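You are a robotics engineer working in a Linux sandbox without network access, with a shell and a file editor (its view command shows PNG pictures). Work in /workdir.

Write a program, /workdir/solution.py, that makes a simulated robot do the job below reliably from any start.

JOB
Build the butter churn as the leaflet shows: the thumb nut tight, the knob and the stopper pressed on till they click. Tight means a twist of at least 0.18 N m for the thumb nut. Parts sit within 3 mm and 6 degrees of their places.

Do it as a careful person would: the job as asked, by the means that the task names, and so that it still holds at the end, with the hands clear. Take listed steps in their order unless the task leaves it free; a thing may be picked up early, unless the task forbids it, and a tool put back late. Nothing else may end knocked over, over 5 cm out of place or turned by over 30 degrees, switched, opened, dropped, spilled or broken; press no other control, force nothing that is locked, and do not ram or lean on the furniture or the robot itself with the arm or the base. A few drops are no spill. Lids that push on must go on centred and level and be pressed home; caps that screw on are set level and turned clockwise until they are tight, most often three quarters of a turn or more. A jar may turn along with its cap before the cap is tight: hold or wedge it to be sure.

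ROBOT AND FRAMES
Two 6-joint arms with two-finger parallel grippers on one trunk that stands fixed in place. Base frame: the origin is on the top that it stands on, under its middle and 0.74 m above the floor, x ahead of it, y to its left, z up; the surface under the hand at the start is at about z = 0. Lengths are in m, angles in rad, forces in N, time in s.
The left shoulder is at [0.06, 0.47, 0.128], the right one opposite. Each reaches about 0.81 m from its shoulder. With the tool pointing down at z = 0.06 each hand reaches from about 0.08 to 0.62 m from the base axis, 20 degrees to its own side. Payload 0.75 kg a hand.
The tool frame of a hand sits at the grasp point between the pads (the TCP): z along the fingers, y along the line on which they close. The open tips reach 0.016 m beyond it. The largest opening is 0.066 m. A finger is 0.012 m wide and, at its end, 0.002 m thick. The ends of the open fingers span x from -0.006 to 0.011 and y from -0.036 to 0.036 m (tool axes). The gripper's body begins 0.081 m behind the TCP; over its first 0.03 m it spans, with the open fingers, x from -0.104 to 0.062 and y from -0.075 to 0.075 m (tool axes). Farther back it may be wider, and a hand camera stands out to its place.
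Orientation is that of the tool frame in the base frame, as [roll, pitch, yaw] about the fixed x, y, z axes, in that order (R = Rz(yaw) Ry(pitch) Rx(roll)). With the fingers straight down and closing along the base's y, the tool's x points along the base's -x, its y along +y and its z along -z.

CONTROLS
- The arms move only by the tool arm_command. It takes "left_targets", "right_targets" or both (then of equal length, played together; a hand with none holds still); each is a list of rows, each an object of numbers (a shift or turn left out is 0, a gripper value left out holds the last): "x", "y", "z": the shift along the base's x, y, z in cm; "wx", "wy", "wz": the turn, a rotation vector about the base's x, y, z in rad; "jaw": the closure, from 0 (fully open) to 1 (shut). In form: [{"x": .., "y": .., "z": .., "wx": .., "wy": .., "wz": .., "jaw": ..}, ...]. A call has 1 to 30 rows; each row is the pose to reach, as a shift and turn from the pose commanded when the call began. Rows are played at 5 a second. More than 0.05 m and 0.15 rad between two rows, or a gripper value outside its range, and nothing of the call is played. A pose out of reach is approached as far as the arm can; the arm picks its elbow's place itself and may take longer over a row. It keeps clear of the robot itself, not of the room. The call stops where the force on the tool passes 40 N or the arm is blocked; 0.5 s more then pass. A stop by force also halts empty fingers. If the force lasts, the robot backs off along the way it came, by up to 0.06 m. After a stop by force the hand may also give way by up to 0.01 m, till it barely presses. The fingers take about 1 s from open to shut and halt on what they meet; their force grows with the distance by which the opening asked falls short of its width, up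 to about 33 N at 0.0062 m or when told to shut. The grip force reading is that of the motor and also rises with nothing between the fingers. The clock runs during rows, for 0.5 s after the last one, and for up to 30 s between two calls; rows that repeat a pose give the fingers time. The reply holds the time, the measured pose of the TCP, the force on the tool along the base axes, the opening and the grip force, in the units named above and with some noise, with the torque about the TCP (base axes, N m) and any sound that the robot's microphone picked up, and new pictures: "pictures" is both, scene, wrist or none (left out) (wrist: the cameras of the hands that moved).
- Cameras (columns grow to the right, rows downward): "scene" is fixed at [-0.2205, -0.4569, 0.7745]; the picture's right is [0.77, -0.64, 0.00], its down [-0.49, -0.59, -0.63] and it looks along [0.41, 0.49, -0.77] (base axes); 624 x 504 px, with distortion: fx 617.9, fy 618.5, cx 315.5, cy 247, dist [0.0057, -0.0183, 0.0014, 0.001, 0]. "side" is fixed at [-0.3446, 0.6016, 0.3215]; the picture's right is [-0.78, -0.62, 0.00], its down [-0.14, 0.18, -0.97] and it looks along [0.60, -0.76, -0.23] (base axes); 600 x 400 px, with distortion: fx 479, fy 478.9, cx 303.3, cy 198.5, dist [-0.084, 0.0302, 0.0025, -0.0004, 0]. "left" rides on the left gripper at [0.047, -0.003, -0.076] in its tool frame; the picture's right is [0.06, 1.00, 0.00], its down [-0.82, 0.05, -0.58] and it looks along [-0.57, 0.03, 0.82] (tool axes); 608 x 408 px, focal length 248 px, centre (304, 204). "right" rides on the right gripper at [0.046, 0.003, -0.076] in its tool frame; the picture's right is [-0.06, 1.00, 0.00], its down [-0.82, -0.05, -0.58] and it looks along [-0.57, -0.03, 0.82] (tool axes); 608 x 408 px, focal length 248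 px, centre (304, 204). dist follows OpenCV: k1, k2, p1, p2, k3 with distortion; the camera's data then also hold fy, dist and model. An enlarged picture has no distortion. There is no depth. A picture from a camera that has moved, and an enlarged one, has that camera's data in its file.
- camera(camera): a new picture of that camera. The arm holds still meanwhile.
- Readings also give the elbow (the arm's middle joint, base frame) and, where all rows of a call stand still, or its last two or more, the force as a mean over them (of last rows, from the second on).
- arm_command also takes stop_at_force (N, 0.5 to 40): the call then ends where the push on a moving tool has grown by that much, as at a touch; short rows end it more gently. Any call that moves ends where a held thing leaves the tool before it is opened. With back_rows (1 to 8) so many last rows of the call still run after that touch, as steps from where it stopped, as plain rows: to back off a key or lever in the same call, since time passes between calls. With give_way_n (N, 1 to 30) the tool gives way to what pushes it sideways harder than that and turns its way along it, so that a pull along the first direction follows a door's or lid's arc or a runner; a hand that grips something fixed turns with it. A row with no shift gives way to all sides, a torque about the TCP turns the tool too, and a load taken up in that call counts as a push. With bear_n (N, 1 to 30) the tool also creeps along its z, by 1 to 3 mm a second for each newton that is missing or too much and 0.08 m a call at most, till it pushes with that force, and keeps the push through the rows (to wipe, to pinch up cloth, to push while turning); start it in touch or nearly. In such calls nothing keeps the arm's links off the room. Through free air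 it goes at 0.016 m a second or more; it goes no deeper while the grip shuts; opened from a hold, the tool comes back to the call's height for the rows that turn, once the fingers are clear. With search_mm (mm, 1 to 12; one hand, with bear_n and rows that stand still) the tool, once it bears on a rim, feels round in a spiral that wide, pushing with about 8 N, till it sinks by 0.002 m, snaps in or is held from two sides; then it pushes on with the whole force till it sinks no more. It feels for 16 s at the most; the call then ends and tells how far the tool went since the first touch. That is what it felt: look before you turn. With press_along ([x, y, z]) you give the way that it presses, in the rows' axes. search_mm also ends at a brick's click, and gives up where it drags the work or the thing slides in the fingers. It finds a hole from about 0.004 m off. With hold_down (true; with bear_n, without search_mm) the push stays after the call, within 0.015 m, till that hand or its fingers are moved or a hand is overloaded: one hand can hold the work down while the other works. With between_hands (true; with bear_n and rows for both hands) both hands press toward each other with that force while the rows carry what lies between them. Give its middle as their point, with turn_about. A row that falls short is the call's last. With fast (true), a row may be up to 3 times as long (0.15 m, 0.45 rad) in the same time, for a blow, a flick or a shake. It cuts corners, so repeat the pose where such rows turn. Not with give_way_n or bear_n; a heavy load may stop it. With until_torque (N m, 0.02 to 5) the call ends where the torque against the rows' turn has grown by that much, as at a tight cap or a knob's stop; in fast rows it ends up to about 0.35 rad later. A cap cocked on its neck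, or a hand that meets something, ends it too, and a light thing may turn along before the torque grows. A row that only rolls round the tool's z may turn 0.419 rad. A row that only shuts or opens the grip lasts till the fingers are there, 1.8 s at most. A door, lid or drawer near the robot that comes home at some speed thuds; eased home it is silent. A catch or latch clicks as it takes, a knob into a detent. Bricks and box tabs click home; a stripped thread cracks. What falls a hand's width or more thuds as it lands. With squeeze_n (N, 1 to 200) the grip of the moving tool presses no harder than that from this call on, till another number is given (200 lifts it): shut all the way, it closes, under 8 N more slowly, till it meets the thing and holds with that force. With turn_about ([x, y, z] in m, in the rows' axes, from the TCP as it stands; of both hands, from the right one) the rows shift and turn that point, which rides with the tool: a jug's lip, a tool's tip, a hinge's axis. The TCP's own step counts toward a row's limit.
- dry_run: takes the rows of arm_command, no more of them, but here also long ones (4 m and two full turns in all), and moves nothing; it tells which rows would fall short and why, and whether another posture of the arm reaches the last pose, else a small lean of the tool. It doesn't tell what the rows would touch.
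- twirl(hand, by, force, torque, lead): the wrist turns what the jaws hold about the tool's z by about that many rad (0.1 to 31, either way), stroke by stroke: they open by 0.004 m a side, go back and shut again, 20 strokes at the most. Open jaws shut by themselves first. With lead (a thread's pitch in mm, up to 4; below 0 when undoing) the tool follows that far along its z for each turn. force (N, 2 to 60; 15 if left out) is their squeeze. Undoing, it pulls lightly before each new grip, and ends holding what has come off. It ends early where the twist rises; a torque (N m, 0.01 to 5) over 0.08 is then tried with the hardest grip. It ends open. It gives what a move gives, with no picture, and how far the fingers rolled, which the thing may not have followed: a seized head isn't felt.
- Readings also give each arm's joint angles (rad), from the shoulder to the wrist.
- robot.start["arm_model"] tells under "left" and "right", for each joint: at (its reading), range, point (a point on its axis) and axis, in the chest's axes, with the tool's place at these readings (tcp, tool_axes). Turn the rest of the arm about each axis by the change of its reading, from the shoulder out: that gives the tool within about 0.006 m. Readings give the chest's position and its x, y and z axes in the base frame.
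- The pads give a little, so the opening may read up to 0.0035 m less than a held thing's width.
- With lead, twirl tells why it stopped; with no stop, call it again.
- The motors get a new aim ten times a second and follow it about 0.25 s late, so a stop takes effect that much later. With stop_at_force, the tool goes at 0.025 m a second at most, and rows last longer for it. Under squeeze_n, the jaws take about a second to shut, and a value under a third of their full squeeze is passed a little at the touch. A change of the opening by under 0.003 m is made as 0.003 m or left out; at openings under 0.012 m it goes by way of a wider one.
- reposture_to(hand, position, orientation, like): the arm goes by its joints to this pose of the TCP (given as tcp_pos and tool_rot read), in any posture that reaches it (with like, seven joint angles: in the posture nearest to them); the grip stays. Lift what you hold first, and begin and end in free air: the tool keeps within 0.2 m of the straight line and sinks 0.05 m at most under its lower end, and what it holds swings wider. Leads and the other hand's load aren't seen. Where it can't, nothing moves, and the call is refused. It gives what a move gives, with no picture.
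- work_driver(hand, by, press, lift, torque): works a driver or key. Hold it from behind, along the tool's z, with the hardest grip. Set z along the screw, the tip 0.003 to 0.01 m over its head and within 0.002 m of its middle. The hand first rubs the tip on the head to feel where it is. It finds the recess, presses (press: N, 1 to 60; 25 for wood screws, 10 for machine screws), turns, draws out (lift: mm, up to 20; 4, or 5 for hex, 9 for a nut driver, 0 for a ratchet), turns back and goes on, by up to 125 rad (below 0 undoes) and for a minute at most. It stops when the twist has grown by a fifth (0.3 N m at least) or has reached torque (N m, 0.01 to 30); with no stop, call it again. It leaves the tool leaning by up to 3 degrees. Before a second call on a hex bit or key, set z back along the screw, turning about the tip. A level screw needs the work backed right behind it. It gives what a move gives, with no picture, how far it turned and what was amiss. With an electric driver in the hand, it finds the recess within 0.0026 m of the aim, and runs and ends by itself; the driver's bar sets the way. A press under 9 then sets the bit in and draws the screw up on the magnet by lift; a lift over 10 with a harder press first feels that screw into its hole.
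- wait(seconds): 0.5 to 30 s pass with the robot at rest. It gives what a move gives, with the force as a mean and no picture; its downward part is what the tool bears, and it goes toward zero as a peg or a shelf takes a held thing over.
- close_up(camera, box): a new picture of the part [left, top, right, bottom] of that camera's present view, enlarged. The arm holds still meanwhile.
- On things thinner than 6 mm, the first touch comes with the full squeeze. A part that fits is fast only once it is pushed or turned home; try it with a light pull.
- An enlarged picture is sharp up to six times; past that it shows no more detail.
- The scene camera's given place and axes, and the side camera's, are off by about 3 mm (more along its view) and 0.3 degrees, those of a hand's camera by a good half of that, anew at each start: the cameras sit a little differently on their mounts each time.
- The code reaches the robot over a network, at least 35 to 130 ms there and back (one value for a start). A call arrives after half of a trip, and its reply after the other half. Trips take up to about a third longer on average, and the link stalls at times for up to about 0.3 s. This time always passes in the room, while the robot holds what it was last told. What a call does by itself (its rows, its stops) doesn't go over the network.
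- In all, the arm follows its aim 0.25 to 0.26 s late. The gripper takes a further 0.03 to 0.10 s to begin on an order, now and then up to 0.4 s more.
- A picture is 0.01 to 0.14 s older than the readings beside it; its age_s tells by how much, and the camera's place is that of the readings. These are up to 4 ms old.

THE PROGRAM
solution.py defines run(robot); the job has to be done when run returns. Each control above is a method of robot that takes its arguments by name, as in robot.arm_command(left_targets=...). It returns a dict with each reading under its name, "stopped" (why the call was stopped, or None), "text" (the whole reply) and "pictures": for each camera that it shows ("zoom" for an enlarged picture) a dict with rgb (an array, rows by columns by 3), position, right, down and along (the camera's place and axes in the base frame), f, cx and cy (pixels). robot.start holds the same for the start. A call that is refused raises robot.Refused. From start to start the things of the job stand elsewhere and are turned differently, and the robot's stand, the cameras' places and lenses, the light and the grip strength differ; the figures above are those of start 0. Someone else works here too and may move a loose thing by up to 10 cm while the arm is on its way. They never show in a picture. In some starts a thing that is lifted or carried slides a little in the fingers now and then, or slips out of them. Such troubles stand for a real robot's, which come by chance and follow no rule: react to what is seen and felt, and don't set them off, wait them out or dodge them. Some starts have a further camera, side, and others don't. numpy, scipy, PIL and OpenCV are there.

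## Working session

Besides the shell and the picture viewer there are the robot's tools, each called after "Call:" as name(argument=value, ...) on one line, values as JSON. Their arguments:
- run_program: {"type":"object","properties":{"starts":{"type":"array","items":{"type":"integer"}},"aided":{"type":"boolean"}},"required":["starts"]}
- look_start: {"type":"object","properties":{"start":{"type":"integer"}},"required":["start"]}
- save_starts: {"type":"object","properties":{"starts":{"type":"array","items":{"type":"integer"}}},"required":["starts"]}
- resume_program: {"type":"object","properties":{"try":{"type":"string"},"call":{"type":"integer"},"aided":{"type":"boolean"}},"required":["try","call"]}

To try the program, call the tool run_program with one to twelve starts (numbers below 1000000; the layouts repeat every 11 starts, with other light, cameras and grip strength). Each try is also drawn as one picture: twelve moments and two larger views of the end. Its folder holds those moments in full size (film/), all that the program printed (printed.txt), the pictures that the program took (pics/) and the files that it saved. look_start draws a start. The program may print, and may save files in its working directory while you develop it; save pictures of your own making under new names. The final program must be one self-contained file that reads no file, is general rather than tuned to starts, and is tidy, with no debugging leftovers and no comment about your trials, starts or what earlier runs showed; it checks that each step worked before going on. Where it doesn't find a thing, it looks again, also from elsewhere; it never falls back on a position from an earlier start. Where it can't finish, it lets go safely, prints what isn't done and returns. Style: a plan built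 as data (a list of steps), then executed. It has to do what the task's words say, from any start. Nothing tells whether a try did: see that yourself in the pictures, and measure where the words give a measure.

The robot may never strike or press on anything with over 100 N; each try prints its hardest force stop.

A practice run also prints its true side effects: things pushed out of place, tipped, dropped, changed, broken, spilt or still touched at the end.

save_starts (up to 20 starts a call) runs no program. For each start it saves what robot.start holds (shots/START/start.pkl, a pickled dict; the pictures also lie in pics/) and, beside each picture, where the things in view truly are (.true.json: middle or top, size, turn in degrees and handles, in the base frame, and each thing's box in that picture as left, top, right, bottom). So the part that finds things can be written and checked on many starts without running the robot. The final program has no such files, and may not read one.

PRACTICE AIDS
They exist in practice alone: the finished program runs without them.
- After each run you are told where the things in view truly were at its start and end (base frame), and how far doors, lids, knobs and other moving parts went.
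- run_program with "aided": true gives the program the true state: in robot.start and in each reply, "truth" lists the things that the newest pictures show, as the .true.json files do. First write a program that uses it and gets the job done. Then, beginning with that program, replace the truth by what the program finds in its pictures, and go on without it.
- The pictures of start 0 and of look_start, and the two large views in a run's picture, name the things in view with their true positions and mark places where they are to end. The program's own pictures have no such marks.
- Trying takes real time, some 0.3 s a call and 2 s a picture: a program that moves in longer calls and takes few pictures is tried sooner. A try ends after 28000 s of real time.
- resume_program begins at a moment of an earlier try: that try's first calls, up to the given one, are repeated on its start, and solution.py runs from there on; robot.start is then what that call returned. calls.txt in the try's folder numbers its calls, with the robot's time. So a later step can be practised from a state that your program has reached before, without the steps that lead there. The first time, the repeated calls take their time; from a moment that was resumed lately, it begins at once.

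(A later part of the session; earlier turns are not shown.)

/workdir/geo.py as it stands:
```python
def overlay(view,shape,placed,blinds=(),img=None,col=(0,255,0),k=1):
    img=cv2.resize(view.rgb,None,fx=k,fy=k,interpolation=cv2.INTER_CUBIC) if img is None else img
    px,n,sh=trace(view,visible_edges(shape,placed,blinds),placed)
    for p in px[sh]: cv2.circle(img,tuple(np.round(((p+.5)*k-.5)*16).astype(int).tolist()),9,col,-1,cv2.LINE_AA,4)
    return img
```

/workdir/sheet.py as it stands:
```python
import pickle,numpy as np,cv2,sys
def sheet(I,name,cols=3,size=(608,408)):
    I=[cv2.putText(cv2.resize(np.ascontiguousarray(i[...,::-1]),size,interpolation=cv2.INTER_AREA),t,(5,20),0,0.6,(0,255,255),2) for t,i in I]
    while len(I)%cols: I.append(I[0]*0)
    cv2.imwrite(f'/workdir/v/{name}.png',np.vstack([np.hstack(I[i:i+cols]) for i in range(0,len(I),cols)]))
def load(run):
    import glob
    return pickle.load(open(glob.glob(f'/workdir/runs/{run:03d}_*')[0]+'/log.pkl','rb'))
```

```bash
cd /workdir; cat src/b_arm.py
```

```text
# ---------------------------------------------------------------- arms

JOINTS = [0, 1, 3, 4, 5, 6]
HALF_DEADBAND = np.array([3.5, 17.0, 5.0, 4.0, 5.5, 6.0]) * 1e-3
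WAIST_LIMIT = 1.315
WIDEST = 66 * MM


class Setback(Exception):
    """A step didn't go as it should; it may be tried again."""


class Link:
    """The robot with its newest readings and the sounds heard so far."""

    def __init__(self, robot):
        self.robot, self.reading, self.sounds = robot, robot.start, []

    def call(self, name, **arguments):
        try:
            reply = getattr(self.robot, name)(**arguments)
        except self.robot.Refused as refusal:
            raise Setback(f"{name} was refused: {refusal}") from None
        if "left_tcp_pos" in reply:
            self.reading = reply
        if "heard" in reply:
            self.sounds.append(str(reply["heard"]))
        return reply


class Chain:
    """Kinematics of one arm."""

    def __init__(self, start, side):
        model = start["arm_model"][side]
        chest = pose(start["chest position"], Rotation.from_matrix(np.array(start["chest axes"]).T).as_matrix())
        self.zero = np.array(model["at"])[JOINTS]
        self.limits = np.array(model["range"])[JOINTS]
        self.limits[0, 1] = WAIST_LIMIT
        self.points = apply(chest, np.array(model["point"])[JOINTS])
        self.axes = unit(np.array(model["axis"])[JOINTS] @ chest[:3, :3].T)
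        self.tool = chest @ pose(model["tcp"], Rotation.from_matrix(np.array(model["tool_axes"]).T).as_matrix())

    def forward(self, joints, jacobian=False):
        turns = turn(self.axes * (joints - self.zero)[:, None])
        carried, axes, points = np.eye(4), np.zeros((6, 3)), np.zeros((6, 3))
        for j, (point, rotation) in enumerate(zip(self.points, turns)):
            axes[j], points[j] = carried[:3, :3] @ self.axes[j], apply(carried, point)
            carried = carried @ pose(point - rotation @ point, rotation)
        tool = carried @ self.tool
        return (tool, np.vstack([np.cross(axes, tool[:3, 3] - points).T, axes.T])) if jacobian else tool

    def joint_point(self, joints, index):
        point = self.points[index]
        for j in reversed(range(index)):
            point = self.points[j] + turn(self.axes[j] * (joints[j] - self.zero[j])) @ (point - self.points[j])
        return point

    def solve(self, goal, joints):
        """Joint angles near the given ones that reach the goal, or None."""
        joints = np.array(joints, float)
        for _ in range(40):
            tool, jacobian = self.forward(joints, True)
            error = np.r_[goal[:3, 3] - tool[:3, 3], turn_vector(goal[:3, :3] @ tool[:3, :3].T)]
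            if np.abs(error).max() < 1e-5:
                return joints
            step = np.linalg.solve(jacobian.T @ jacobian + 1e-7 * np.eye(6), jacobian.T @ error)
            joints += step * min(1.0, 0.4 / np.abs(step).max())
        return None

    def upright_posture(self, goal):
        """Joint angles with the elbow up and the wrist bent down that come near the goal."""
        joints = np.array([1.0, 0.1, 2.0, 0.0, 1.0, 0.0])
        joints[5] = heading(inverse(self.forward(joints)) @ goal) * np.sign(self.axes[5] @ self.tool[:3, 2])
        return joints


class Arm:
    """Moves one arm. Its true joint angles are the read ones plus offsets. Each joint's command leads its goal
    by that joint's friction band, whose middle and width are learnt on the way."""

    def __init__(self, link, side):
        self.link, self.side = link, side
        self.chain = Chain(link.robot.start, side)
        self.offsets = np.zeros(6)
        self.band = np.stack([np.zeros(6), HALF_DEADBAND], 1)
        self.band_doubt = np.array([np.diag([0.01, 0.25 * half]) ** 2 for half in HALF_DEADBAND])
        self.joints = self.command = self.read_joints()

    def read(self, name):
        return self.link.reading[f"{self.side}_{name}"]

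    def read_joints(self):
        """The joint angles, made finer by the tool's read pose."""
        joints = np.array(self.read("joint angles"))[JOINTS]
        finer = self.chain.solve(pose(self.read("tcp_pos"), Rotation.from_euler("xyz", self.read("tool_rot")).as_matrix()), joints)
        return joints if finer is None or np.abs(finer - joints).max() > 0.004 else finer

    def call(self, name, **arguments):
        reply = self.link.call(name, **arguments)
        self.joints = self.read_joints()
        return reply

    @property
    def pose(self):
        return self.chain.forward(self.joints + self.offsets)

    @property
    def opening(self):
        return self.read("grip_width")

    def solve(self, goal, near=None, margin=0.0):
        """Read joint angles that truly bring the tool to the goal, or None."""
        joints = self.chain.solve(goal, self.chain.upright_posture(goal) if near is None else near + self.offsets)
        if joints is None:
            return None
        joints = joints - self.offsets
        if near is None:
            joints = wrap(joints)
        low, high = self.chain.limits.T
        return joints if ((joints > low + margin) & (joints < high - margin)).all() else None

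    @staticmethod
    def strain(joints):
        """A cost that grows as the waist or the wrist nears its limit or the elbow straightens."""
        return 30 * max(joints[0] - WAIST_LIMIT + 0.07, 0) + 5 * max(0.65 - joints[2], 0) + 10 * max(abs(joints[5]) - 2.7, 0)

    def rows(self, commands, jaw=None):
        origin = self.chain.forward(self.command)
        rows = []
        for command in commands:
            goal = self.chain.forward(command)
            values = np.r_[100 * (goal[:3, 3] - origin[:3, 3]), turn_vector(goal[:3, :3] @ origin[:3, :3].T)]
            rows.append(dict(zip(("x", "y", "z", "wx", "wy", "wz"), values.tolist())))
            if jaw is not None:
                rows[-1]["jaw"] = float(jaw)
        return rows

    def send(self, commands, opening=None, **options):
        """Plays joint commands; tells whether they were played to their end."""
        jaw = None if opening is None else np.clip(1 - opening / WIDEST, 0, 1)
        reply = self.call("arm_command", **{f"{self.side}_targets": self.rows(commands, jaw)}, **options)
        if reply["stopped"] or "out of reach" in reply["text"] or "bear_n" in options:
            self.forget_command()
        else:
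            self.command = np.array(commands[-1])
        return not reply["stopped"] and "out of reach" not in reply["text"]

    def forget_command(self):
        self.command = self.joints
        self.band[:, 0] = 0
        self.band_doubt[:, 0, 0] += 0.015 ** 2

    def follow(self, path, opening=None, learn=True, **options):
        """Goes through a list of read joint angles."""
        steps = np.diff(np.vstack([self.joints, path]), axis=0)
        travel = np.abs(steps).sum(0)
        signs = np.sign(steps) * (travel > 1.0e-3)
        commands = np.array(path) + self.band[:, 0] + self.band[:, 1] * signs
        for first in range(0, len(commands), 30):
            if not self.send(commands[first:first + 30], opening, **options):
                return False
        if learn:
            self.learn_band(signs[-1], travel)
        return True

    def learn_band(self, signs, travel):
        lead = self.command - self.joints
        for j in np.flatnonzero(signs):
            doubt = self.band_doubt[j]
            doubt += np.diag([0.001 + 0.04 * min(travel.max(), 0.8), 0.0003 + 0.002 * min(travel[j], 0.4)]) ** 2
            row = np.array([1.0, signs[j]])
            gain = doubt @ row / (row @ doubt @ row + 0.0018 ** 2)
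            self.band[j] += gain * (lead[j] - row @ self.band[j])
            doubt -= np.outer(gain, row @ doubt)
        self.band[:, 1] = np.clip(self.band[:, 1], 0.3 * HALF_DEADBAND, 2.0 * HALF_DEADBAND)

    @staticmethod
    def shares(length, ease=True):
        """How far along each row lies, on a way that is so many full rows long."""
        count = int(np.ceil(max(length, 1e-3)))
        shares = np.arange(1, count + 1) / count
        return np.r_[0.3 / count, shares[:-1], 1 - 0.3 / count, 1] if ease else shares

    def line(self, goal, stride, joints=None):
        """Joint angles along the straight line to a pose."""
        joints = self.joints if joints is None else joints
        origin = self.chain.forward(joints + self.offsets)
        shift = goal[:3, 3] - origin[:3, 3]
        spin = turn_vector(goal[:3, :3] @ origin[:3, :3].T)
        length = max(np.linalg.norm(shift) / stride, np.linalg.norm(spin) / 0.06)
        path = []
        for share in self.shares(length, np.linalg.norm(shift) > 12 * MM):
            joints = self.solve(pose(origin[:3, 3] + share * shift, turn(share * spin) @ origin[:3, :3]), joints, -0.005)
            if joints is None:
                raise Setback(f"the {self.side} arm can't reach {np.round(goal[:3, 3], 3)}")
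            path.append(joints)
        return path

    def arc(self, start, end):
        """Joint angles along the way on which all joints turn evenly."""
        jacobians = [self.chain.forward(start + share * (end - start), True)[1] for share in (0, 0.5, 1)]
        speeds = np.abs(np.linalg.norm((np.array(jacobians) @ (end - start)).reshape(3, 2, 3), axis=2)).max(0)
        return [start + share * (end - start) for share in self.shares(max(speeds[0] / 0.03, speeds[1] / 0.11))]

    def permits(self, path):
        """Whether the robot itself finds the whole path within reach."""
        rows = self.rows(path[(len(path) - 1) % 3::3][-30:])
        return "every row is in reach" in self.link.call("dry_run", **{f"{self.side}_targets": rows})["text"]

    def move(self, goal, stride=20 * MM, **options):
        if not self.follow(self.line(goal, stride), **options):
            raise self.fell_short()

    def fell_short(self):
        return Setback(f"the {self.side} arm fell short: {self.link.reading['stopped'] or 'out of reach'}")

    def slopes(self, point):
        """How a point of the tool moves, and how the tool turns, with each joint."""
        tool, jacobian = self.chain.forward(self.joints + self.offsets, True)
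        return np.vstack([jacobian[:3] + np.cross(jacobian[3:].T, tool[:3, :3] @ point).T, jacobian[3:]])

    def miss(self, point, goal):
        """The shift in x and y and the turn about z that would be left, were the shoulder alone to bring
        a point of the tool to the height that it has in the goal."""
        error = np.r_[apply(goal, point) - apply(self.pose, point), turn_vector(goal[:3, :3] @ self.pose[:3, :3].T)]
        drop = self.slopes(point)[:, 1]
        return (error - drop * error[2] / drop[2])[[0, 1, 5]]

    def shake(self, command, size, stride, fading, count):
        """Lets the wrist swing ever less about a command, going round by stride in each row."""
        phases = stride * np.arange(count) + 45 * DEG
        swings = size * fading ** np.arange(count)[:, None] * np.c_[np.zeros((count, 3)), np.cos(phases), np.sin(phases), 0 * phases]
        return self.send(list(command + swings) + [command])

    def trim(self, point, goal, tolerance):
        """Takes out the miss with the wrist alone, shaking it so that it doesn't stick."""
        for _ in range(3):
            miss = self.miss(point, goal)
            miss[2] *= abs(miss[2]) > 2 * DEG
            if np.linalg.norm(miss[:2]) < tolerance and not miss[2]:
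                return
            step = np.linalg.solve(self.slopes(point)[[0, 1, 5], 3:], miss)
            step *= min(1, 0.05 / np.abs(step[:2]).max())
            if self.shake(self.joints + self.band[:, 0] + np.r_[0, 0, 0, step], 0.023, np.pi, 0.8, 9):
                self.band[:, 0] = self.command - self.joints

    def dip(self, depth, roll=0.0, **options):
        """Goes down with the shoulder alone, so that the arm stays as it was trimmed, and rolls the wrist about the
        vertical meanwhile; tells whether it got that far."""
        slopes = self.slopes(np.zeros(3))
        step = np.array([0, -depth / slopes[2, 1], 0, 0, 0, roll * np.sign(slopes[5, 5])])
        shares = self.shares(max(abs(depth) / (3 * MM), abs(roll) / 0.12), bool(roll))
        return self.follow([self.joints + share * step for share in shares], **options)

    def grip(self, opening, squeeze=None):
        self.send([self.command] * 2, opening, **({} if squeeze is None else {"squeeze_n": squeeze}))
```

```bash
cd /workdir; cat slips.py; cat crankslip.py; cat dev.py; timeout 400 python3 slips.py 22 23 24 25 26 27 | cut -c1-170 | head -70
```

```text
exec(open('dev.py').read())
for run in map(int,sys.argv[1:]):
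  for d in sorted(glob.glob(f'runs/{run:03d}_start*')):
    st=int(d.split('start')[1])
    try: L=log(run,st)['log']
    except Exception: continue
    for i,e in enumerate(L):
        r=e['r']; kw=e['kw']
        if 'left the tool' in (r.get('stopped') or '') or 'thud' in str(r.get('heard','')):
            side='left' if 'left_targets' in kw else 'right'
            prev=[f for f in L[:i] if side+'_tcp_pos' in f['r']]
            g=[j for j,f in enumerate(L[:i]) if 'squeeze_n' in f['kw']][-1]
            key=e['step'].split()[-1]
            T0=[(t['centre'],t['tilt']) for f in L[max(0,g-6):g] for t in f['r'].get('truth',[]) if key in t['name'] and 'tray' not in t['name']][-1:]
            T1=[(t['centre'],t['tilt']) for f in L[i:i+8] for t in f['r'].get('truth',[]) if key in t['name'] and 'tray' not in t['name']][-1:]
            print(run,st,e['step'],'#',e['n'],'calls after grip',i-g,(r.get('stopped') or '')[:20],'of',len(kw.get(side+'_targets',[])),r.get('heard'),'grip z',L[g]['r'][side+'_tcp_pos'][2],'from',prev[-1]['r'][side+'_tcp_pos'],'to',r[side+'_tcp_pos'],T0,T1)
exec(open('/workdir/dev.py').read())
for run in range(20,27):
  for d in sorted(glob.glob(f'runs/{run:03d}_start*')):
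    st=int(d.split('start')[1]); L=[e for e in log(run,st)['log'] if e['step']=='crank']
    g=[i for i,e in enumerate(L) if 'squeeze_n' in e['kw']]
    if g:
        i=g[0]; out=[]; last=None
        for e in L[i:i+14]:
            r=e['r']
            if 'right_grip_width' in r and e['name']=='arm_command': out.append(f"w{r['right_grip_width']*1e3:.1f}"+('!' if 'left the' in (r.get('stopped') or '') else ''))
            T=[t for t in r.get('truth',[]) if t['name']=='red crank'] if e['name'] in('camera','close_up') else []
            if T: out.append(f"t{T[0]['tilt']}")
        print(run,st,L[i]['r']['right_grip_force'],' '.join(out))
    _L.clear()
import pickle,glob,time,sys,json,os
for f in sorted(glob.glob('/workdir/src/*.py'))+['/workdir/geo.py']: exec(compile(open(f).read(),f,'exec'))
from sheet import sheet
np.set_printoptions(suppress=True,linewidth=200,precision=3)
I4=np.eye(4)
def folder(run,st): return f'/workdir/runs/{run:03d}_start{st}'
_L={}
def log(run,st):
    if (run,st) not in _L: _L[run,st]=pickle.load(open(folder(run,st)+'/log.pkl','rb'))
    return _L[run,st]
def picture(run,st,n,cam=None):
    files=sorted([f for f in glob.glob(folder(run,st)+'/pics/*.png') if '/000_' not in f],key=lambda f:int(f.split('/')[-1].split('_')[0]))
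    f=files[[e['n'] for e in log(run,st)['log'] if e['name'] in('camera','close_up')].index(n)]
    return dict(json.load(open(f[:-3]+'json')),rgb=cv2.imread(f)[...,::-1].copy())
def view_of(run,st,f):
    v=View(picture(run,st,f['n'])); v.cover([apply(f['mount'],o) for o in Fingers(f['opening']).outlines]); return v
def shape_of(f): return SHAPES[f['name'].split()[-1]]
def blinds_of(f): return [(SHAPES[b[0]],b[1],b[2] if len(b)>2 else None) for b in f['blinds']]
def shown(run,st,n,k=1,draw=True):
    fs={f['name']:f for f in log(run,st)['fits'] if f['n']==n and f['count']}; img=None
    for f,col in zip(fs.values(),((0,255,0),(255,0,255),(0,255,255))):
        if draw: img=overlay(view_of(run,st,f),shape_of(f),f['pose'],blinds_of(f),img,col,k)
    return (f'{st}#{n} '+' '.join(f"{a[:7]} {f['score']:.2f}" for a,f in fs.items()), picture(run,st,n)['rgb'] if img is None else img)
22 407 nut # 617 calls after grip 1 stopped in row 28 (r of 29 None grip z 0.1762 from [0.1991, -0.0244, 0.1762] to [0.1972, -0.0263, 0.1714] [([0.201, -0.029, 0.167], 1)
23 503 nut # 619 calls after grip 1 stopped in row 10 (r of 13 None grip z 0.1827 from [0.2075, -0.0418, 0.1827] to [0.2053, -0.0428, 0.1802] [([0.199, -0.038, 0.167], 1)
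23 503 nut # 669 calls after grip 1 stopped in row 13 (r of 13 None grip z 0.1812 from [0.2043, -0.0221, 0.1812] to [0.2004, -0.021, 0.1799] [([0.195, -0.02, 0.167], 2)] 
25 700 crank # 461 calls after grip 1 stopped in row 6 (ri of 6 None grip z 0.0163 from [0.0837, -0.2409, 0.0163] to [0.0864, -0.2388, 0.0582] [([0.078, -0.26, 0.016], 0)
25 700 knob # 822 calls after grip 53  of 2 thud grip z 0.0278 from [0.28, -0.0873, 0.1878] to [0.278, -0.087, 0.1842] [([0.147, -0.205, 0.021], 0)] [([0.322, -0.101, 0.0
25 705 upper dasher # 208 calls after grip 11 stopped in row 7 (le of 7 None grip z 0.0312 from [0.2256, 0.0062, 0.2231] to [0.2041, -0.0351, 0.2136] [([0.243, 0.143, 0.0
26 801 crank # 362 calls after grip 6 stopped in row 10 (r of 19 None grip z 0.0211 from [0.0892, -0.2417, 0.0625] to [0.164, -0.1259, 0.1647] [([0.079, -0.252, 0.016], 0
27 907 crank # 407 calls after grip 6 stopped in row 6 (ri of 17 None grip z 0.0226 from [0.102, -0.2773, 0.0637] to [0.135, -0.2139, 0.1065] [] []
27 909 nut # 498 calls after grip 6 stopped in row 8 (ri of 17 thud grip z 0.0241 from [0.1462, -0.2586, 0.0678] to [0.1589, -0.2331, 0.1549] [] []
```

```bash
cd /workdir; cat src/e_vision.py
```

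```text
# ---------------------------------------------------------------- pictures

class View:
    """A picture with its camera; things are given by their poses in the camera's frame."""

    def __init__(self, picture):
        self.rgb = picture["rgb"]
        axes = np.stack([picture["right"], picture["down"], picture["along"]], 1)
        self.given = pose(picture["position"], Rotation.from_matrix(axes).as_matrix())
        self.focal = np.array([picture["f"], picture.get("fy", picture["f"])])
        self.centre = np.array([picture["cx"], picture["cy"]]) - 0.5
        self.distortion = np.array(picture.get("dist", np.zeros(5)), float)
        self.size = np.array(self.rgb.shape[1::-1])
        self.free = np.ones(self.rgb.shape[:2], np.uint8)
        self.image = 16 * np.sqrt(self.rgb.astype(np.float32) + 4)
        self.tensor = gradient_tensor(self.image, 0.9)
        self.layer_sets = {}
        self.faint = max(0.7, 2.0 * float(np.sqrt(np.median(self.tensor[..., 0] + self.tensor[..., 2]))))

    def project(self, points):
        flat = points[..., :2] / np.maximum(points[..., 2:], 1e-3)
        if self.distortion.any():
            k1, k2, p1, p2, k3 = self.distortion[:5]
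            x, y = np.clip(flat[..., 0], -1.5, 1.5), np.clip(flat[..., 1], -1.5, 1.5)
            r2 = x * x + y * y
            radial = 1 + r2 * (k1 + r2 * (k2 + r2 * k3))
            flat = np.stack([x * radial + 2 * p1 * x * y + p2 * (r2 + 2 * x * x),
                             y * radial + p1 * (r2 + 2 * y * y) + 2 * p2 * x * y], -1)
        return flat * self.focal + self.centre

    def cover(self, outlines):
        """Leaves out what lies behind these outlines."""
        polygons = [np.round(self.project(outline)).astype(np.int32) for outline in outlines]
        for polygon in polygons:
            cv2.fillPoly(self.free, [polygon], 0)
        cv2.polylines(self.free, polygons, True, 0, int(4 + self.focal[0] / 120))

    def shows(self, pixels):
        inside = ((pixels > 2) & (pixels < self.size - 3)).all(-1)
        cells = np.clip(np.round(pixels), 0, self.size - 1).astype(int)
        return inside & (self.free[cells[..., 1], cells[..., 0]] > 0)

    def sample(self, layer, pixels):
        pixels = pixels.astype(np.float32)
        return cv2.remap(layer, pixels[..., 0], pixels[..., 1], cv2.INTER_LINEAR, borderMode=cv2.BORDER_REPLICATE)

    def edge_strength(self, pixels, normals):
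        """The contrast across lines with these normals, less the contrast along them."""
        xx, xy, yy = np.moveaxis(self.sample(self.tensor, pixels), -1, 0)
        across = normals[..., 0] ** 2 * xx + 2 * normals[..., 0] * normals[..., 1] * xy + normals[..., 1] ** 2 * yy
        return np.sqrt(np.maximum(across - 3 * (xx + yy - across), 0))

    def layers(self, size):
        """For each of 18 directions, the clearest edge across it in a square round each pixel, with a border."""
        if size not in self.layer_sets:
            layers = []
            for strength in directed_strengths(self.tensor):
                layer = np.where(self.free > 0, strength / (strength + 2 * self.faint), np.float32(0.25))
                layers.append(np.pad(cv2.dilate(layer, np.ones((size, size), np.uint8)), 1, constant_values=0.25))
            self.layer_sets[size] = np.array(layers)
        return self.layer_sets[size]


def directed_strengths(tensor):
    xx, xy, yy = np.moveaxis(tensor, -1, 0)
    for angle in np.arange(18) * 10 * DEG:
        across = np.float32(np.cos(angle) ** 2 * xx + np.sin(2 * angle) * xy + np.sin(angle) ** 2 * yy)
        yield np.sqrt(np.maximum(across - 3 * (xx + yy - across), 0))


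def gradient_tensor(image, blur):
    smooth = cv2.GaussianBlur(image, (0, 0), blur)
    dx, dy = (cv2.Scharr(smooth, cv2.CV_32F, *order) / 32 for order in ((1, 0), (0, 1)))
    return np.stack([(dx * dx).mean(-1), (dx * dy).mean(-1), (dy * dy).mean(-1)], -1)


def visible_edges(shape, placed, blinds=(), edges=None):
    """The edges of a shape, or those given, that the camera can see past the blinds, a list of (shape, pose, anchor).
    A blind with an anchor goes along as the shape's face moves from there."""
    edges = shape.edges(inverse(placed)[:3, 3]) if edges is None else edges
    for blind, where, anchor in blinds:
        where = where if anchor is None else shifted(where, apply(placed, shape.face) - anchor)
        if len(edges):
            edges = edges[~blind.hides(apply(inverse(where) @ placed, edges[:, :3]), inverse(where)[:3, 3])]
    return edges


def trace(view, edges, placed):
    """Pixels and normals of the edges in a view, and which of them it shows."""
    points = apply(placed, edges[:, :3])
    pixels = view.project(points)
    along = view.project(points + 1e-4 * edges[:, 3:] @ placed[:3, :3].T) - pixels
    length = np.linalg.norm(along, axis=1) * points[:, 2] / view.focal[0] / 1e-4
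    return pixels, unit(along[:, ::-1] * [1, -1]), view.shows(pixels) & (length > 0.15) & (points[:, 2] > 0.01)


def edge_matches(view, edges, placed, pivot, reach):
    """For each edge point the picture's edges along its normal, and how it moves with the pose's six freedoms."""
    pixels, normals, shown = trace(view, edges, placed)
    pixels, normals, points = pixels[shown], normals[shown], edges[shown, :3]
    if len(points) < 8:
        return None
    offsets = np.arange(-np.ceil(reach), np.ceil(reach) + 0.1, 0.5)
    probes = pixels[:, None] + offsets[:, None] * normals[:, None]
    strength = view.edge_strength(probes, normals[:, None]) * view.shows(probes)
    before, middle, after = strength[:, :-2], strength[:, 1:-1], strength[:, 2:]
    peaks = np.where((middle > before) & (middle >= after), middle, 0)
    peaks *= peaks > 0.25 * cv2.dilate(peaks, np.ones((1, 9), np.uint8))
    best = np.argsort(-peaks, 1)[:, :5]
    places = offsets[1:-1] + 0.25 * (before - after) / np.minimum(before - 2 * middle + after, -1e-6)
    peaks, places = np.take_along_axis(peaks, best, 1), np.take_along_axis(places, best, 1)
    moves = [np.tile(axis, (len(points), 1)) for axis in np.eye(3)] + [np.cross(axis, points - pivot) for axis in np.eye(3)]
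    slopes = [((view.project(apply(placed, points + 1e-5 * move)) - pixels) * normals).sum(1) / 1e-5 for move in moves]
    return np.where(peaks > 0, places, 0), peaks ** 2 / (peaks ** 2 + view.faint ** 2), np.stack(slopes, 1)


class Fit:
    """A pose, the share of the shape's edges in view that the picture bears out, their number, and their share of all."""

    def __init__(self, placed, score=0.0, count=0, share=0.0):
        self.pose, self.score, self.count, self.share = placed, score, count, share


def refine(view, shape, guess, doubt, reach=4.0, blinds=(), prior=None, pivot=None):
    """Moves a shape till its edges lie on the picture's. doubt holds the spreads (x, y, z and three turns about
    the pivot) by which it may differ from the prior pose; reach is how many pixels off the guess may be."""
    prior = guess if prior is None else prior
    pivot = shape.face if pivot is None else pivot
    stiffness = np.diag(1 / np.square(doubt))
    millimetre = MM * view.focal[0] / max(apply(guess, pivot)[2], 0.02)
    finest = max(0.7, 0.1 * millimetre)
    placed = guess
    for lap, spreads in enumerate((np.geomspace(max(reach / 2, 1.7 * finest), 1.7 * finest, 8),
                                   finest * np.array([1.7, 1.4, 1.2, 1.2]), [finest] * 4)):
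        if lap < 2:
            edges = visible_edges(shape, placed, blinds)
        matches = edge_matches(view, edges, placed, pivot, 2.5 * spreads[0] + 1)
        if matches is None:
            return Fit(guess)
        places, strengths, slopes = matches
        back = inverse(placed) @ prior
        pull = np.r_[apply(back, pivot) - pivot, turn_vector(back[:3, :3])]
        step = np.zeros(6)
        for spread in spreads:
            weights = strengths * np.exp(-0.5 * ((places - (slopes @ step)[:, None]) / spread) ** 2)
            score = float(weights.max(1).mean())
            weights *= strengths / (weights.sum(1, keepdims=True) + 0.15)
            weights *= min(1.0, 80 / len(places)) / (spread ** 2 + (0.25 * millimetre) ** 2)
            step = np.linalg.solve(slopes.T @ (weights.sum(1)[:, None] * slopes) + stiffness,
                                   slopes.T @ (weights * places).sum(1) + stiffness @ pull)
        placed = placed @ pose(pivot + step[:3], turn(step[3:])) @ pose(-pivot)
    return Fit(placed, score, len(places), len(places) / len(edges))


def face_matches(view, shape, guess, span, slack, keep):
    """Looks over the plane of a shape's face for its circles and colour, up to span from the guess and slack
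    nearer or farther; gives the likeliest poses."""
    middle, radius = apply(guess, shape.face), shape.face_radii[0]
    distance = np.linalg.norm(middle)
    cell = max(min(radius / 22, 0.8 * MM), 0.7 * distance / view.focal[0], span / 280)
    steps = int(slack / distance * radius / cell + 0.5)
    scales = 1 + np.arange(-steps, steps + 1) * cell / radius
    border, half = int(radius * scales[-1] / cell) + 2, int(span / cell)
    ticks = np.arange(-half - border, half + border + 1) * cell
    pixels = view.project(apply(guess, np.stack([*np.meshgrid(ticks, ticks), np.zeros((len(ticks),) * 2)], -1) + shape.face))
    image = view.sample(cv2.GaussianBlur(view.image, (0, 0), max(0.3, 0.4 * cell * view.focal[0] / distance)), pixels)
    shown = cv2.erode(np.float32(view.shows(pixels)), np.ones((3, 3), np.uint8))
    width = 2 * half + 1
    scores = np.zeros((len(scales), width, width), np.float32)
    for angle, strength in zip(np.arange(18) * 10 * DEG, directed_strengths(gradient_tensor(image, 0.8))):
        layer = np.float32(shown * strength / (strength + 2.5 * view.faint) + 0.12 * (1 - shown))
        spokes = np.outer(np.r_[shape.face_radii, -shape.face_radii], [np.cos(angle), np.sin(angle)]) / cell
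        for score, scale in zip(scores, scales):
            for column, row in np.round(spokes * scale).astype(int) + border:
                score += layer[row:row + width, column:column + width]
    band = np.zeros((2 * border + 1,) * 2, np.float32)
    cv2.circle(band, (border, border), int(0.8 * radius / cell), 1.0, 1)
    likeness = cv2.filter2D(shown * shape.likeness(image ** 2 / 256 - 4) + 0.5 * (1 - shown), -1, band / band.sum())
    scores *= 0.1 + likeness[border:-border, border:-border]
    found = []
    for _ in range(keep):
        index, row, column = np.unravel_index(scores.argmax(), scores.shape)
        seen = apply(guess, shape.face + [(column - half) * cell, (row - half) * cell, 0])
        found.append((shifted(guess, seen / scales[index] - middle), shifted(guess, seen - middle)))
        gap = 3 if span < 30 * MM else int(min(radius, 8 * MM) / cell)
        scores[:, max(row - gap, 0):row + gap + 1, max(column - gap, 0):column + gap + 1] = 0
    return found


def slide(view, shape, placed, span, spin, blinds, keep, hinge=None):
    """Shifts a shape sideways, or tips it about a hinge, and turns it about its axis; gives the best fits."""
    scale = view.focal[0] / max(apply(placed, UP * shape.height)[2], 0.03)
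    step = max(min(span / 12, 1.5 * MM), 1.5 / scale, 0.25 * MM)
    layers = view.layers(2 * int(step * scale / 2) + 1)
    ticks = np.arange(-int(span / step), int(span / step) + 1) * step
    shifts = np.stack([*np.meshgrid(ticks, ticks), np.zeros((len(ticks),) * 2)], -1).reshape(-1, 3) @ placed[:3, :3].T
    notch = np.clip(1.3 * step / shape.radius, 1.5 * DEG, 5 * DEG)
    notches = int(min(spin, shape.period / 2) / notch + 0.5) if shape.period else 0
    angles = np.arange(-notches, notches + 1) * notch
    scores = np.zeros((len(angles), len(shifts)))
    for index, angle in enumerate(angles):
        if index % 7 == 0:
            edges = visible_edges(shape, spun(placed, angles[index:index + 7].mean()), blinds)
            edges = edges[::1 + len(edges) // 400]
        _, normals, shown = trace(view, edges, spun(placed, angle))
        levers = 1.0 if hinge is None else (edges[shown, 2, None, None] - hinge[2]) / (shape.face - hinge)[2]
        pixels = view.project(apply(spun(placed, angle), edges[shown, :3])[:, None] + levers * shifts)
        cells = np.clip(pixels + 1.5, 0, view.size + 1).astype(int)
        bins = np.round(np.arctan2(normals[shown, 1], normals[shown, 0]) / (10 * DEG)).astype(int) % 18
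        scores[index] = layers[bins[:, None], cells[..., 1], cells[..., 0]].sum(0) / (shown.sum() + 10)
    scores = scores.reshape(len(angles), len(ticks), len(ticks))
    found = []
    for _ in range(keep):
        index, row, column = np.unravel_index(scores.argmax(), scores.shape)
        shift = shifts[row * len(ticks) + column]
        moved = shifted(placed, shift) if hinge is None else tipped(placed, hinge, shape.face, shift)
        found.append(Fit(spun(moved, angles[index]), scores.max()))
        scores[np.abs(angles - angles[index]) < 4.5 * notch, max(row - 2, 0):row + 3, max(column - 2, 0):column + 3] = 0
    return found


def edge_search(view, shape, guess, span, blinds, keep):
    """Slides a shape over a wide area, tile by tile; gives the likeliest poses."""
    tiles = int(np.ceil(span / (30 * MM)))
    ticks = (2 * np.arange(tiles) + 1 - tiles) * span / tiles
    fits = [fit for x in ticks for y in ticks for fit in slide(view, shape, guess @ pose([x, y, 0]), span / tiles, 0, blinds, 2)]
    return [fit.pose for fit in sorted(fits, key=lambda fit: -fit.score)[:keep]]


def hole_support(view, shape, placed, blinds):
    """How many points of the rims of a shape's hole the picture bears out, beyond those that it would by chance."""
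    rims = shape.creases[shape.in_prism(shape.creases[:, :3], *shape.holes[0], 0.15 * MM)]
    rims = visible_edges(shape, placed, [*blinds, (shape, placed, None)], rims)
    matches = edge_matches(view, rims, placed, shape.face, 3) if len(rims) else None
    return 0.0 if matches is None else (matches[1].max(1) - 0.3).sum()


def colour_share(view, shape, placed):
    """How much of what shows of a shape's face has its colour."""
    pixels = view.project(apply(placed, np.c_[disc(0.8 * shape.face_radii[0]), np.zeros(24)] + shape.face))
    shown = view.shows(pixels)
    return shape.likeness(view.sample(view.rgb, pixels[None]))[0, shown].sum() / max(shown.sum(), 6)


def locate(view, shape, guess, span, slack, tilt, spin=0.0, blinds=(), keep=3, hinge=None):
    """Fits of a shape up to span beside the guess, slack above or below it, tilt and spin away, the best first."""
    if span <= 8 * MM:
        starts = [(fit.pose, guess) for fit in slide(view, shape, guess, span, spin, blinds, keep, hinge) + [Fit(guess)]]
    else:
        if len(shape.face_radii):
            starts = [pair for pair in face_matches(view, shape, guess, span, slack, keep) if colour_share(view, shape, pair[0]) > 0.4]
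        else:
            starts = [(start, start) for start in edge_search(view, shape, guess, span, blinds, keep)]
        if shape.period:
            starts = [(slide(view, shape, start, 1.5 * MM, spin, blinds, 1)[0].pose, prior) for start, prior in starts]
    doubt = [span / 2, span / 2, slack / 2, tilt, tilt, np.clip(spin / 2, 0.005, 0.1)]
    lever = 0.5 * shape.height * tilt + slack * shape.radius / guess[2, 3]
    fits = [refine(view, shape, start, doubt, 4 + view.focal[0] * lever / start[2, 3], blinds, pose(prior[:3, 3], start[:3, :3]))
            for start, prior in starts]
    return sorted(fits, key=lambda fit: -fit.score)
```

```bash
cd /workdir; cat src/c_shapes.py src/f_hand.py; sed -n 20,83p src/a_head.py
```

```text
# ---------------------------------------------------------------- shapes (in mm, foot at z = 0)

def hexagon(across_flats, first=30):
    angles = (np.arange(6) * 60 + first) * DEG
    return np.stack([np.cos(angles), np.sin(angles)], 1) * across_flats / np.sqrt(3)


def bar(start, end, width, angle=0.0):
    corners = np.array([[start, -width / 2], [end, -width / 2], [end, width / 2], [start, width / 2]])
    return corners @ turn(UP * angle)[:2, :2].T


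def disc(radius, x=0.0, y=0.0):
    angles = np.arange(24) * 15 * DEG
    return np.stack([x + radius * np.cos(angles), y + radius * np.sin(angles)], 1)


class Shape:
    """A turned body, given by its outline in (radius, height), with upright prisms added and cut out.
    face holds the height and the radii of the circles by which it is best picked out from above; colour its
    ranges of hue, saturation and value; period the angle after which it repeats, if it isn't round."""

    GRID = 0.1 * MM

    def __init__(self, outline, face, colour=None, prisms=(), holes=(), period=None):
        self.outline = np.array(outline, float) * MM
        self.prisms = [(np.array(p) * MM, low * MM, high * MM) for p, low, high in prisms]
        self.holes = [(np.array(p) * MM, low * MM, high * MM) for p, low, high in holes]
        self.face, self.face_radii = UP * face[0] * MM, np.array(face[1:]) * MM
        self.colour, self.period = colour, period
        self.height = max([self.outline[:, 1].max()] + [high for _, _, high in self.prisms])
        self.radius = max([self.outline[:, 0].max()] + [np.linalg.norm(p, axis=1).max() for p, _, _ in self.prisms])
        section = np.zeros((int(self.height / self.GRID) + 8, int(self.radius / self.GRID) + 8), np.uint8)
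        cv2.fillPoly(section, [np.round(self.outline / self.GRID + [0, 3]).astype(np.int32)], 1)
        self.section = cv2.erode(section, np.ones((5, 5), np.uint8)).astype(bool)
        self.spacing = float(np.clip(self.radius / 22, 0.5 * MM, 2 * MM))
        self.creases = self.find_creases()

    @staticmethod
    def stroke(start, end, spacing):
        count = max(1, round(np.linalg.norm(end - start) / spacing))
        shares = (np.arange(count)[:, None] + 0.5) / count
        return np.hstack([start + shares * (end - start), np.tile(unit(end - start), (count, 1))])

    def find_creases(self):
        """Points and directions along all the sharp edges."""
        runs = unit(np.roll(self.outline, -1, 0) - self.outline)
        edges = []
        for (radius, z), out, back in zip(self.outline, runs, np.roll(runs, 1, 0)):
            if radius > 0 and back[0] * out[1] - back[1] * out[0] > np.sin(10 * DEG):
                angles = np.linspace(0, 2 * np.pi, max(48, int(2 * np.pi * radius / self.spacing)), endpoint=False)
                c, s = np.cos(angles), np.sin(angles)
                edges.append(np.stack([radius * c, radius * s, z + 0 * c, -s, c, 0 * c], 1))
        for corners, low, high in self.prisms + self.holes:
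            for a, b in zip(corners, np.roll(corners, -1, 0)):
                edges += [self.stroke(np.r_[a, z], np.r_[b, z], min(self.spacing, 0.7 * MM)) for z in (low, high)]
                if len(corners) <= 6:
                    edges.append(self.stroke(np.r_[a, low], np.r_[a, high], max(self.spacing, (high - low) / 30)))
        edges = np.vstack(edges)
        return edges[~self.contains(edges[:, :3])]

    def contours(self, eye):
        """Points and directions along the lines where the turned body curves out of sight."""
        edges = [np.zeros((0, 6))]
        for a, b in zip(self.outline, np.roll(self.outline, -1, 0)):
            outward, upward = unit(np.array([b[1] - a[1], a[0] - b[0]]))
            if outward < 0.3:
                continue
            cosine = (outward * a[0] - upward * (eye[2] - a[1])) / (outward * np.hypot(*eye[:2]) + 1e-12)
            if abs(cosine) < 1:
                for angle in np.arctan2(eye[1], eye[0]) + np.array([-1, 1]) * np.arccos(cosine):
                    ends = [np.array([r * np.cos(angle), r * np.sin(angle), z]) for r, z in (a, b)]
                    edges.append(self.stroke(*ends, self.spacing / max(0.3, np.hypot(*unit(eye)[:2]))))
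        return np.vstack(edges)

    @staticmethod
    def in_prism(points, corners, low, high, margin):
        sides = np.roll(corners, -1, 0) - corners
        normals = unit(np.stack([sides[:, 1], -sides[:, 0]], 1))
        inside = (points[:, 2] > low - margin) & (points[:, 2] < high + margin)
        inside[inside] = (points[inside, :2] @ normals.T < (corners * normals).sum(1) + margin).all(1)
        return inside

    def contains(self, points):
        radii = np.hypot(points[:, 0], points[:, 1])
        near = (radii < self.radius) & (points[:, 2] > 0) & (points[:, 2] < self.height)
        points = points[near]
        inside = self.section[(points[:, 2] / self.GRID + 3.5).astype(int), (radii[near] / self.GRID + 0.5).astype(int)]
        for prism in self.prisms:
            inside |= self.in_prism(points, *prism, -0.15 * MM)
        for hole in self.holes:
            inside &= ~self.in_prism(points, *hole, 0.15 * MM)
        near[near] = inside
        return near

    def hides(self, points, eye):
        """Which of the points this body hides from the eye, both in its own frame."""
        rays = unit(eye - points)
        rise = np.where(np.abs(rays[:, 2]) < 0.05, 0.05, rays[:, 2])
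        ends = np.sort((np.array([0, self.height]) - points[:, 2:]) / rise[:, None], 1)
        closest = -(points[:, :2] * rays[:, :2]).sum(1) / ((rays[:, :2] ** 2).sum(1) + 1e-9)
        chord = self.radius / (np.hypot(rays[:, 0], rays[:, 1]) + 1e-9)
        first = np.maximum(np.maximum(ends[:, 0], closest - chord), 0)
        last = np.maximum(np.minimum(ends[:, 1], closest + chord), first)
        depths = first[:, None] + (last - first)[:, None] * np.linspace(0.02, 1, 70) ** 1.6
        probes = points[:, None] + depths[..., None] * rays[:, None]
        return self.contains(probes.reshape(-1, 3)).reshape(len(points), -1).any(1)

    def edges(self, eye):
        edges = np.vstack([self.creases, self.contours(eye)])
        return edges[~self.hides(edges[:, :3], eye)]

    def likeness(self, rgb):
        """Which of these colours could be this body's."""
        hue, saturation, value = np.moveaxis(cv2.cvtColor(np.float32(rgb) / 255, cv2.COLOR_RGB2HSV), -1, 0)
        if self.colour is None:
            return np.ones_like(hue)
        (first, last), (palest, fullest), (darkest, brightest) = self.colour
        return np.float32(((hue - first) % 360 <= last - first) & (saturation >= palest) & (saturation <= fullest)
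                          & (value >= darkest) & (value <= brightest))


# ---------------------------------------------------------------- hands and things

OFFSET_DOUBT = np.array([0.7, 0.7, 0.7, 3.0, 2.0, 3.0]) * DEG
FINGER_BALLS = np.array([(3, 1, 11, 6), (1, 4, -6, 11), (-2, 9, -30, 19), (-4, 12, -60, 25)]) * MM
BODY_BALLS = np.array([(0, 50, -98, 27), (0, -50, -98, 27), (0, 0, -110, 35), (44, 0, -90, 22), (-50, 0, -103, 24),
                       (-84, 0, -103, 24), (0, 0, -155, 42), (0, 0, -200, 45)]) * MM


class Snapshot:
    """A hand camera's frame at a past moment; it follows what is learnt about the joints' offsets."""

    def __init__(self, hand):
        self.hand, self.joints = hand, hand.joints

    @property
    def pose(self):
        return self.hand.chain.forward(self.joints + self.hand.offsets) @ inverse(self.hand.mount)


class Thing:
    """A part, known in the frame of the snapshot that showed it or of the hand that holds it.
    foot is the height at which it stands, stay the number of times it has moved, hinge a point about which it can lean."""

    def __init__(self, name, foot):
        self.name, self.shape, self.foot = name, SHAPES[name.split()[-1]], foot
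        self.frame = self.local = self.hinge = None
        self.stay = 0

    @property
    def pose(self):
        placed = self.frame.pose @ self.local
        return placed if isinstance(self.frame, Hand) or self.hinge is not None else upright(placed, self.shape.face)

    @property
    def centre(self):
        return apply(self.pose, self.shape.face)

    @property
    def is_level(self):
        """Whether the rim of its foot, as last seen, is all at one height."""
        radii, heights = self.shape.outline.T
        return np.linalg.norm((self.frame.pose @ self.local)[:2, 2]) * radii[heights == heights.min()].max() < 2.4 * MM

    def place(self, frame, placed):
        self.frame, self.local = frame, inverse(frame.pose) @ placed

    def surroundings(self, margin, lowest=0.0):
        """Points on a cylinder round the thing, from a height up."""
        circle = disc(self.shape.radius + margin)
        return apply(self.pose, [(x, y, z) for x, y in circle for z in (lowest, self.shape.height + margin / 2)])


class Hand(Arm):
    """An arm with its gripper and camera. mount is the tool's pose in the camera's frame."""

    def __init__(self, link, side):
        super().__init__(link, side)
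        view = View(link.robot.start["pictures"][side])
        self.given_mount = inverse(view.given) @ self.pose
        self.mount = refine(view, Fingers(self.opening), self.given_mount, [2 * MM] * 3 + [0.004] * 3, 16).pose
        self.focal, self.size = view.focal[0], view.size
        self.sightings = []
        self.held = None

    def box_round(self, points):
        points = apply(self.mount @ inverse(self.pose), points)
        pixels = np.clip(points[:, :2] / np.maximum(points[:, 2:], 1e-3) * self.focal + self.size / 2, 0, self.size)
        size = self.size * np.clip((np.ptp(pixels, axis=0) / self.size).max(), 1 / 6, 1)
        corner = np.clip((pixels.min(0) + pixels.max(0) - size) / 2, 0, self.size - size)
        return [int(value) for value in np.r_[corner, corner + size]]

    def look(self, points=None):
        """A new view, enlarged as far as still shows these points."""
        box = None if points is None else self.box_round(points)
        if box is None or box[2] - box[0] > 0.85 * self.size[0]:
            view = View(self.link.call("camera", camera=self.side)["pictures"][self.side])
        else:
            view = View(self.link.call("close_up", camera=self.side, box=box)["pictures"]["zoom"])
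        joints = self.chain.solve(view.given @ self.given_mount, self.joints)
        self.joints = self.joints if joints is None else joints
        view.frame = Snapshot(self)
        view.cover([apply(self.mount, outline) for outline in Fingers(self.opening).outlines])
        return view

    def note(self, thing):
        """Learns from a thing that was just seen standing at its height."""
        self.sightings.append((thing.frame.joints, thing.local, thing.shape, thing.foot, (thing.name, thing.stay)))
        del self.sightings[:-60]
        self.calibrate()

    def calibrate(self):
        """Finds the joint offsets with which the sightings stand upright, at their heights and each in one place."""
        stays = sorted({sighting[-1] for sighting in self.sightings})
        places = np.zeros((len(stays), 2))
        for outlier in (np.inf, 10, 4, 3):
            stiffness = np.r_[OFFSET_DOUBT ** -2, np.full(places.size, 1e-3)]
            normal, pull = np.diag(stiffness), stiffness * np.r_[self.offsets, np.zeros(places.size)]
            for joints, local, shape, foot, stay in self.sightings:
                index = stays.index(stay)
                tool, jacobian = self.chain.forward(joints + self.offsets, True)
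                camera = tool @ inverse(self.mount)
                point, axis = apply(camera @ local, shape.face), (camera @ local)[:3, 2]
                slopes = np.zeros((5, len(pull)))
                slopes[:3, :6] = jacobian[:3] + np.cross(jacobian[3:].T, point - tool[:3, 3]).T
                slopes[3:, :6] = np.cross(jacobian[3:].T, axis).T[:2]
                slopes[:2, 6 + 2 * index:8 + 2 * index] = -np.eye(2)
                ray, distance = unit(point - camera[:3, 3]), np.linalg.norm(point - camera[:3, 3])
                blur = (0.1 * MM + 0.0007 * distance) / max([*shape.face_radii, 6 * MM])
                weights = np.eye(5) / (2 * blur + 0.2 * DEG)
                weights[:3, :3] = ((np.eye(3) - np.outer(ray, ray)) / (0.7 * MM + 0.003 * distance)
                                   + np.outer(ray, ray) / (0.8 * MM + (blur + 0.003) * distance))
                error = weights @ np.r_[point - np.r_[places[index], foot + shape.face[2]], axis[:2]]
                slopes = weights @ slopes
                trust = 1 / (1 + error @ error / outlier ** 2)
                normal += trust * slopes.T @ slopes
                pull += trust * slopes.T @ error
            step = np.linalg.solve(normal, -pull)
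            self.offsets = self.offsets + step[:6]
            places += step[6:].reshape(-1, 2)

    def balls(self, joints=None, opening=None):
        """Centres and radii of balls that fill the hand, its forearm and what it holds."""
        joints = (self.joints if joints is None else joints) + self.offsets
        finger = FINGER_BALLS + [0, (self.opening if opening is None else opening) / 2, 0, 0]
        balls = np.vstack([finger, finger * [1, -1, 1, 1], BODY_BALLS])
        if self.held:
            creases = self.held.shape.creases
            points = apply(self.held.local, np.vstack([creases[::len(creases) // 40, :3], np.zeros(3)]))
            balls = np.vstack([balls, np.c_[points, np.full(len(points), 2 * MM)]])
        balls[:, :3] = apply(self.chain.forward(joints), balls[:, :3])
        forearm = np.linspace(self.chain.joint_point(joints, 2), self.chain.joint_point(joints, 4), 7)
        return np.vstack([balls, np.c_[forearm, np.full(7, 35 * MM)]])
def turn_vector(matrix):
    return Rotation.from_matrix(matrix).as_rotvec()


def pose(position=(0, 0, 0), rotation=None):
    matrix = np.eye(4)
    matrix[:3, 3] = position
    if rotation is not None:
        matrix[:3, :3] = rotation
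    return matrix


def inverse(matrix):
    return pose(-matrix[:3, :3].T @ matrix[:3, 3], matrix[:3, :3].T)


def apply(matrix, points):
    return np.asarray(points, float) @ matrix[:3, :3].T + matrix[:3, 3]


def shifted(matrix, shift):
    return pose(shift) @ matrix


def spun(matrix, angle):
    return matrix @ pose(rotation=turn(UP * angle))


def unit(vector):
    return vector / (np.linalg.norm(vector, axis=-1, keepdims=True) + 1e-12)


def wrap(angle, period=2 * np.pi):
    return (angle + period / 2) % period - period / 2


def swing(source, goal):
    """The shortest rotation that takes one direction to another."""
    axis = np.cross(source, goal)
    return turn(unit(axis) * np.arctan2(np.linalg.norm(axis), source @ goal))


def heading(matrix):
    return np.arctan2(matrix[1, 0], matrix[0, 0])


def upright(matrix, pivot):
    """The same pose, tipped about one of its points till its z axis is vertical."""
    return pose(apply(matrix, pivot), swing(matrix[:3, 2], UP) @ matrix[:3, :3]) @ pose(-pivot)


def tipped(matrix, pivot, point, shift):
    """The same pose, tipped about one of its points so that another goes by a shift."""
    lever = matrix[:3, :3] @ (point - pivot)
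    return pose(apply(matrix, pivot), swing(lever, lever + shift) @ matrix[:3, :3]) @ pose(-pivot)


def hand_rotation(yaw, lean=0.0, sway=0.0):
    """Fingers down, turned about the vertical, leant about the line on which they close and swayed along it."""
    return turn(UP * yaw) @ turn([-sway, 0, 0]) @ turn([0, lean, 0]) @ np.diag([-1.0, 1.0, -1.0])


def yaw_of(tool):
    return np.arctan2(-tool[0, 1], tool[1, 1])
```

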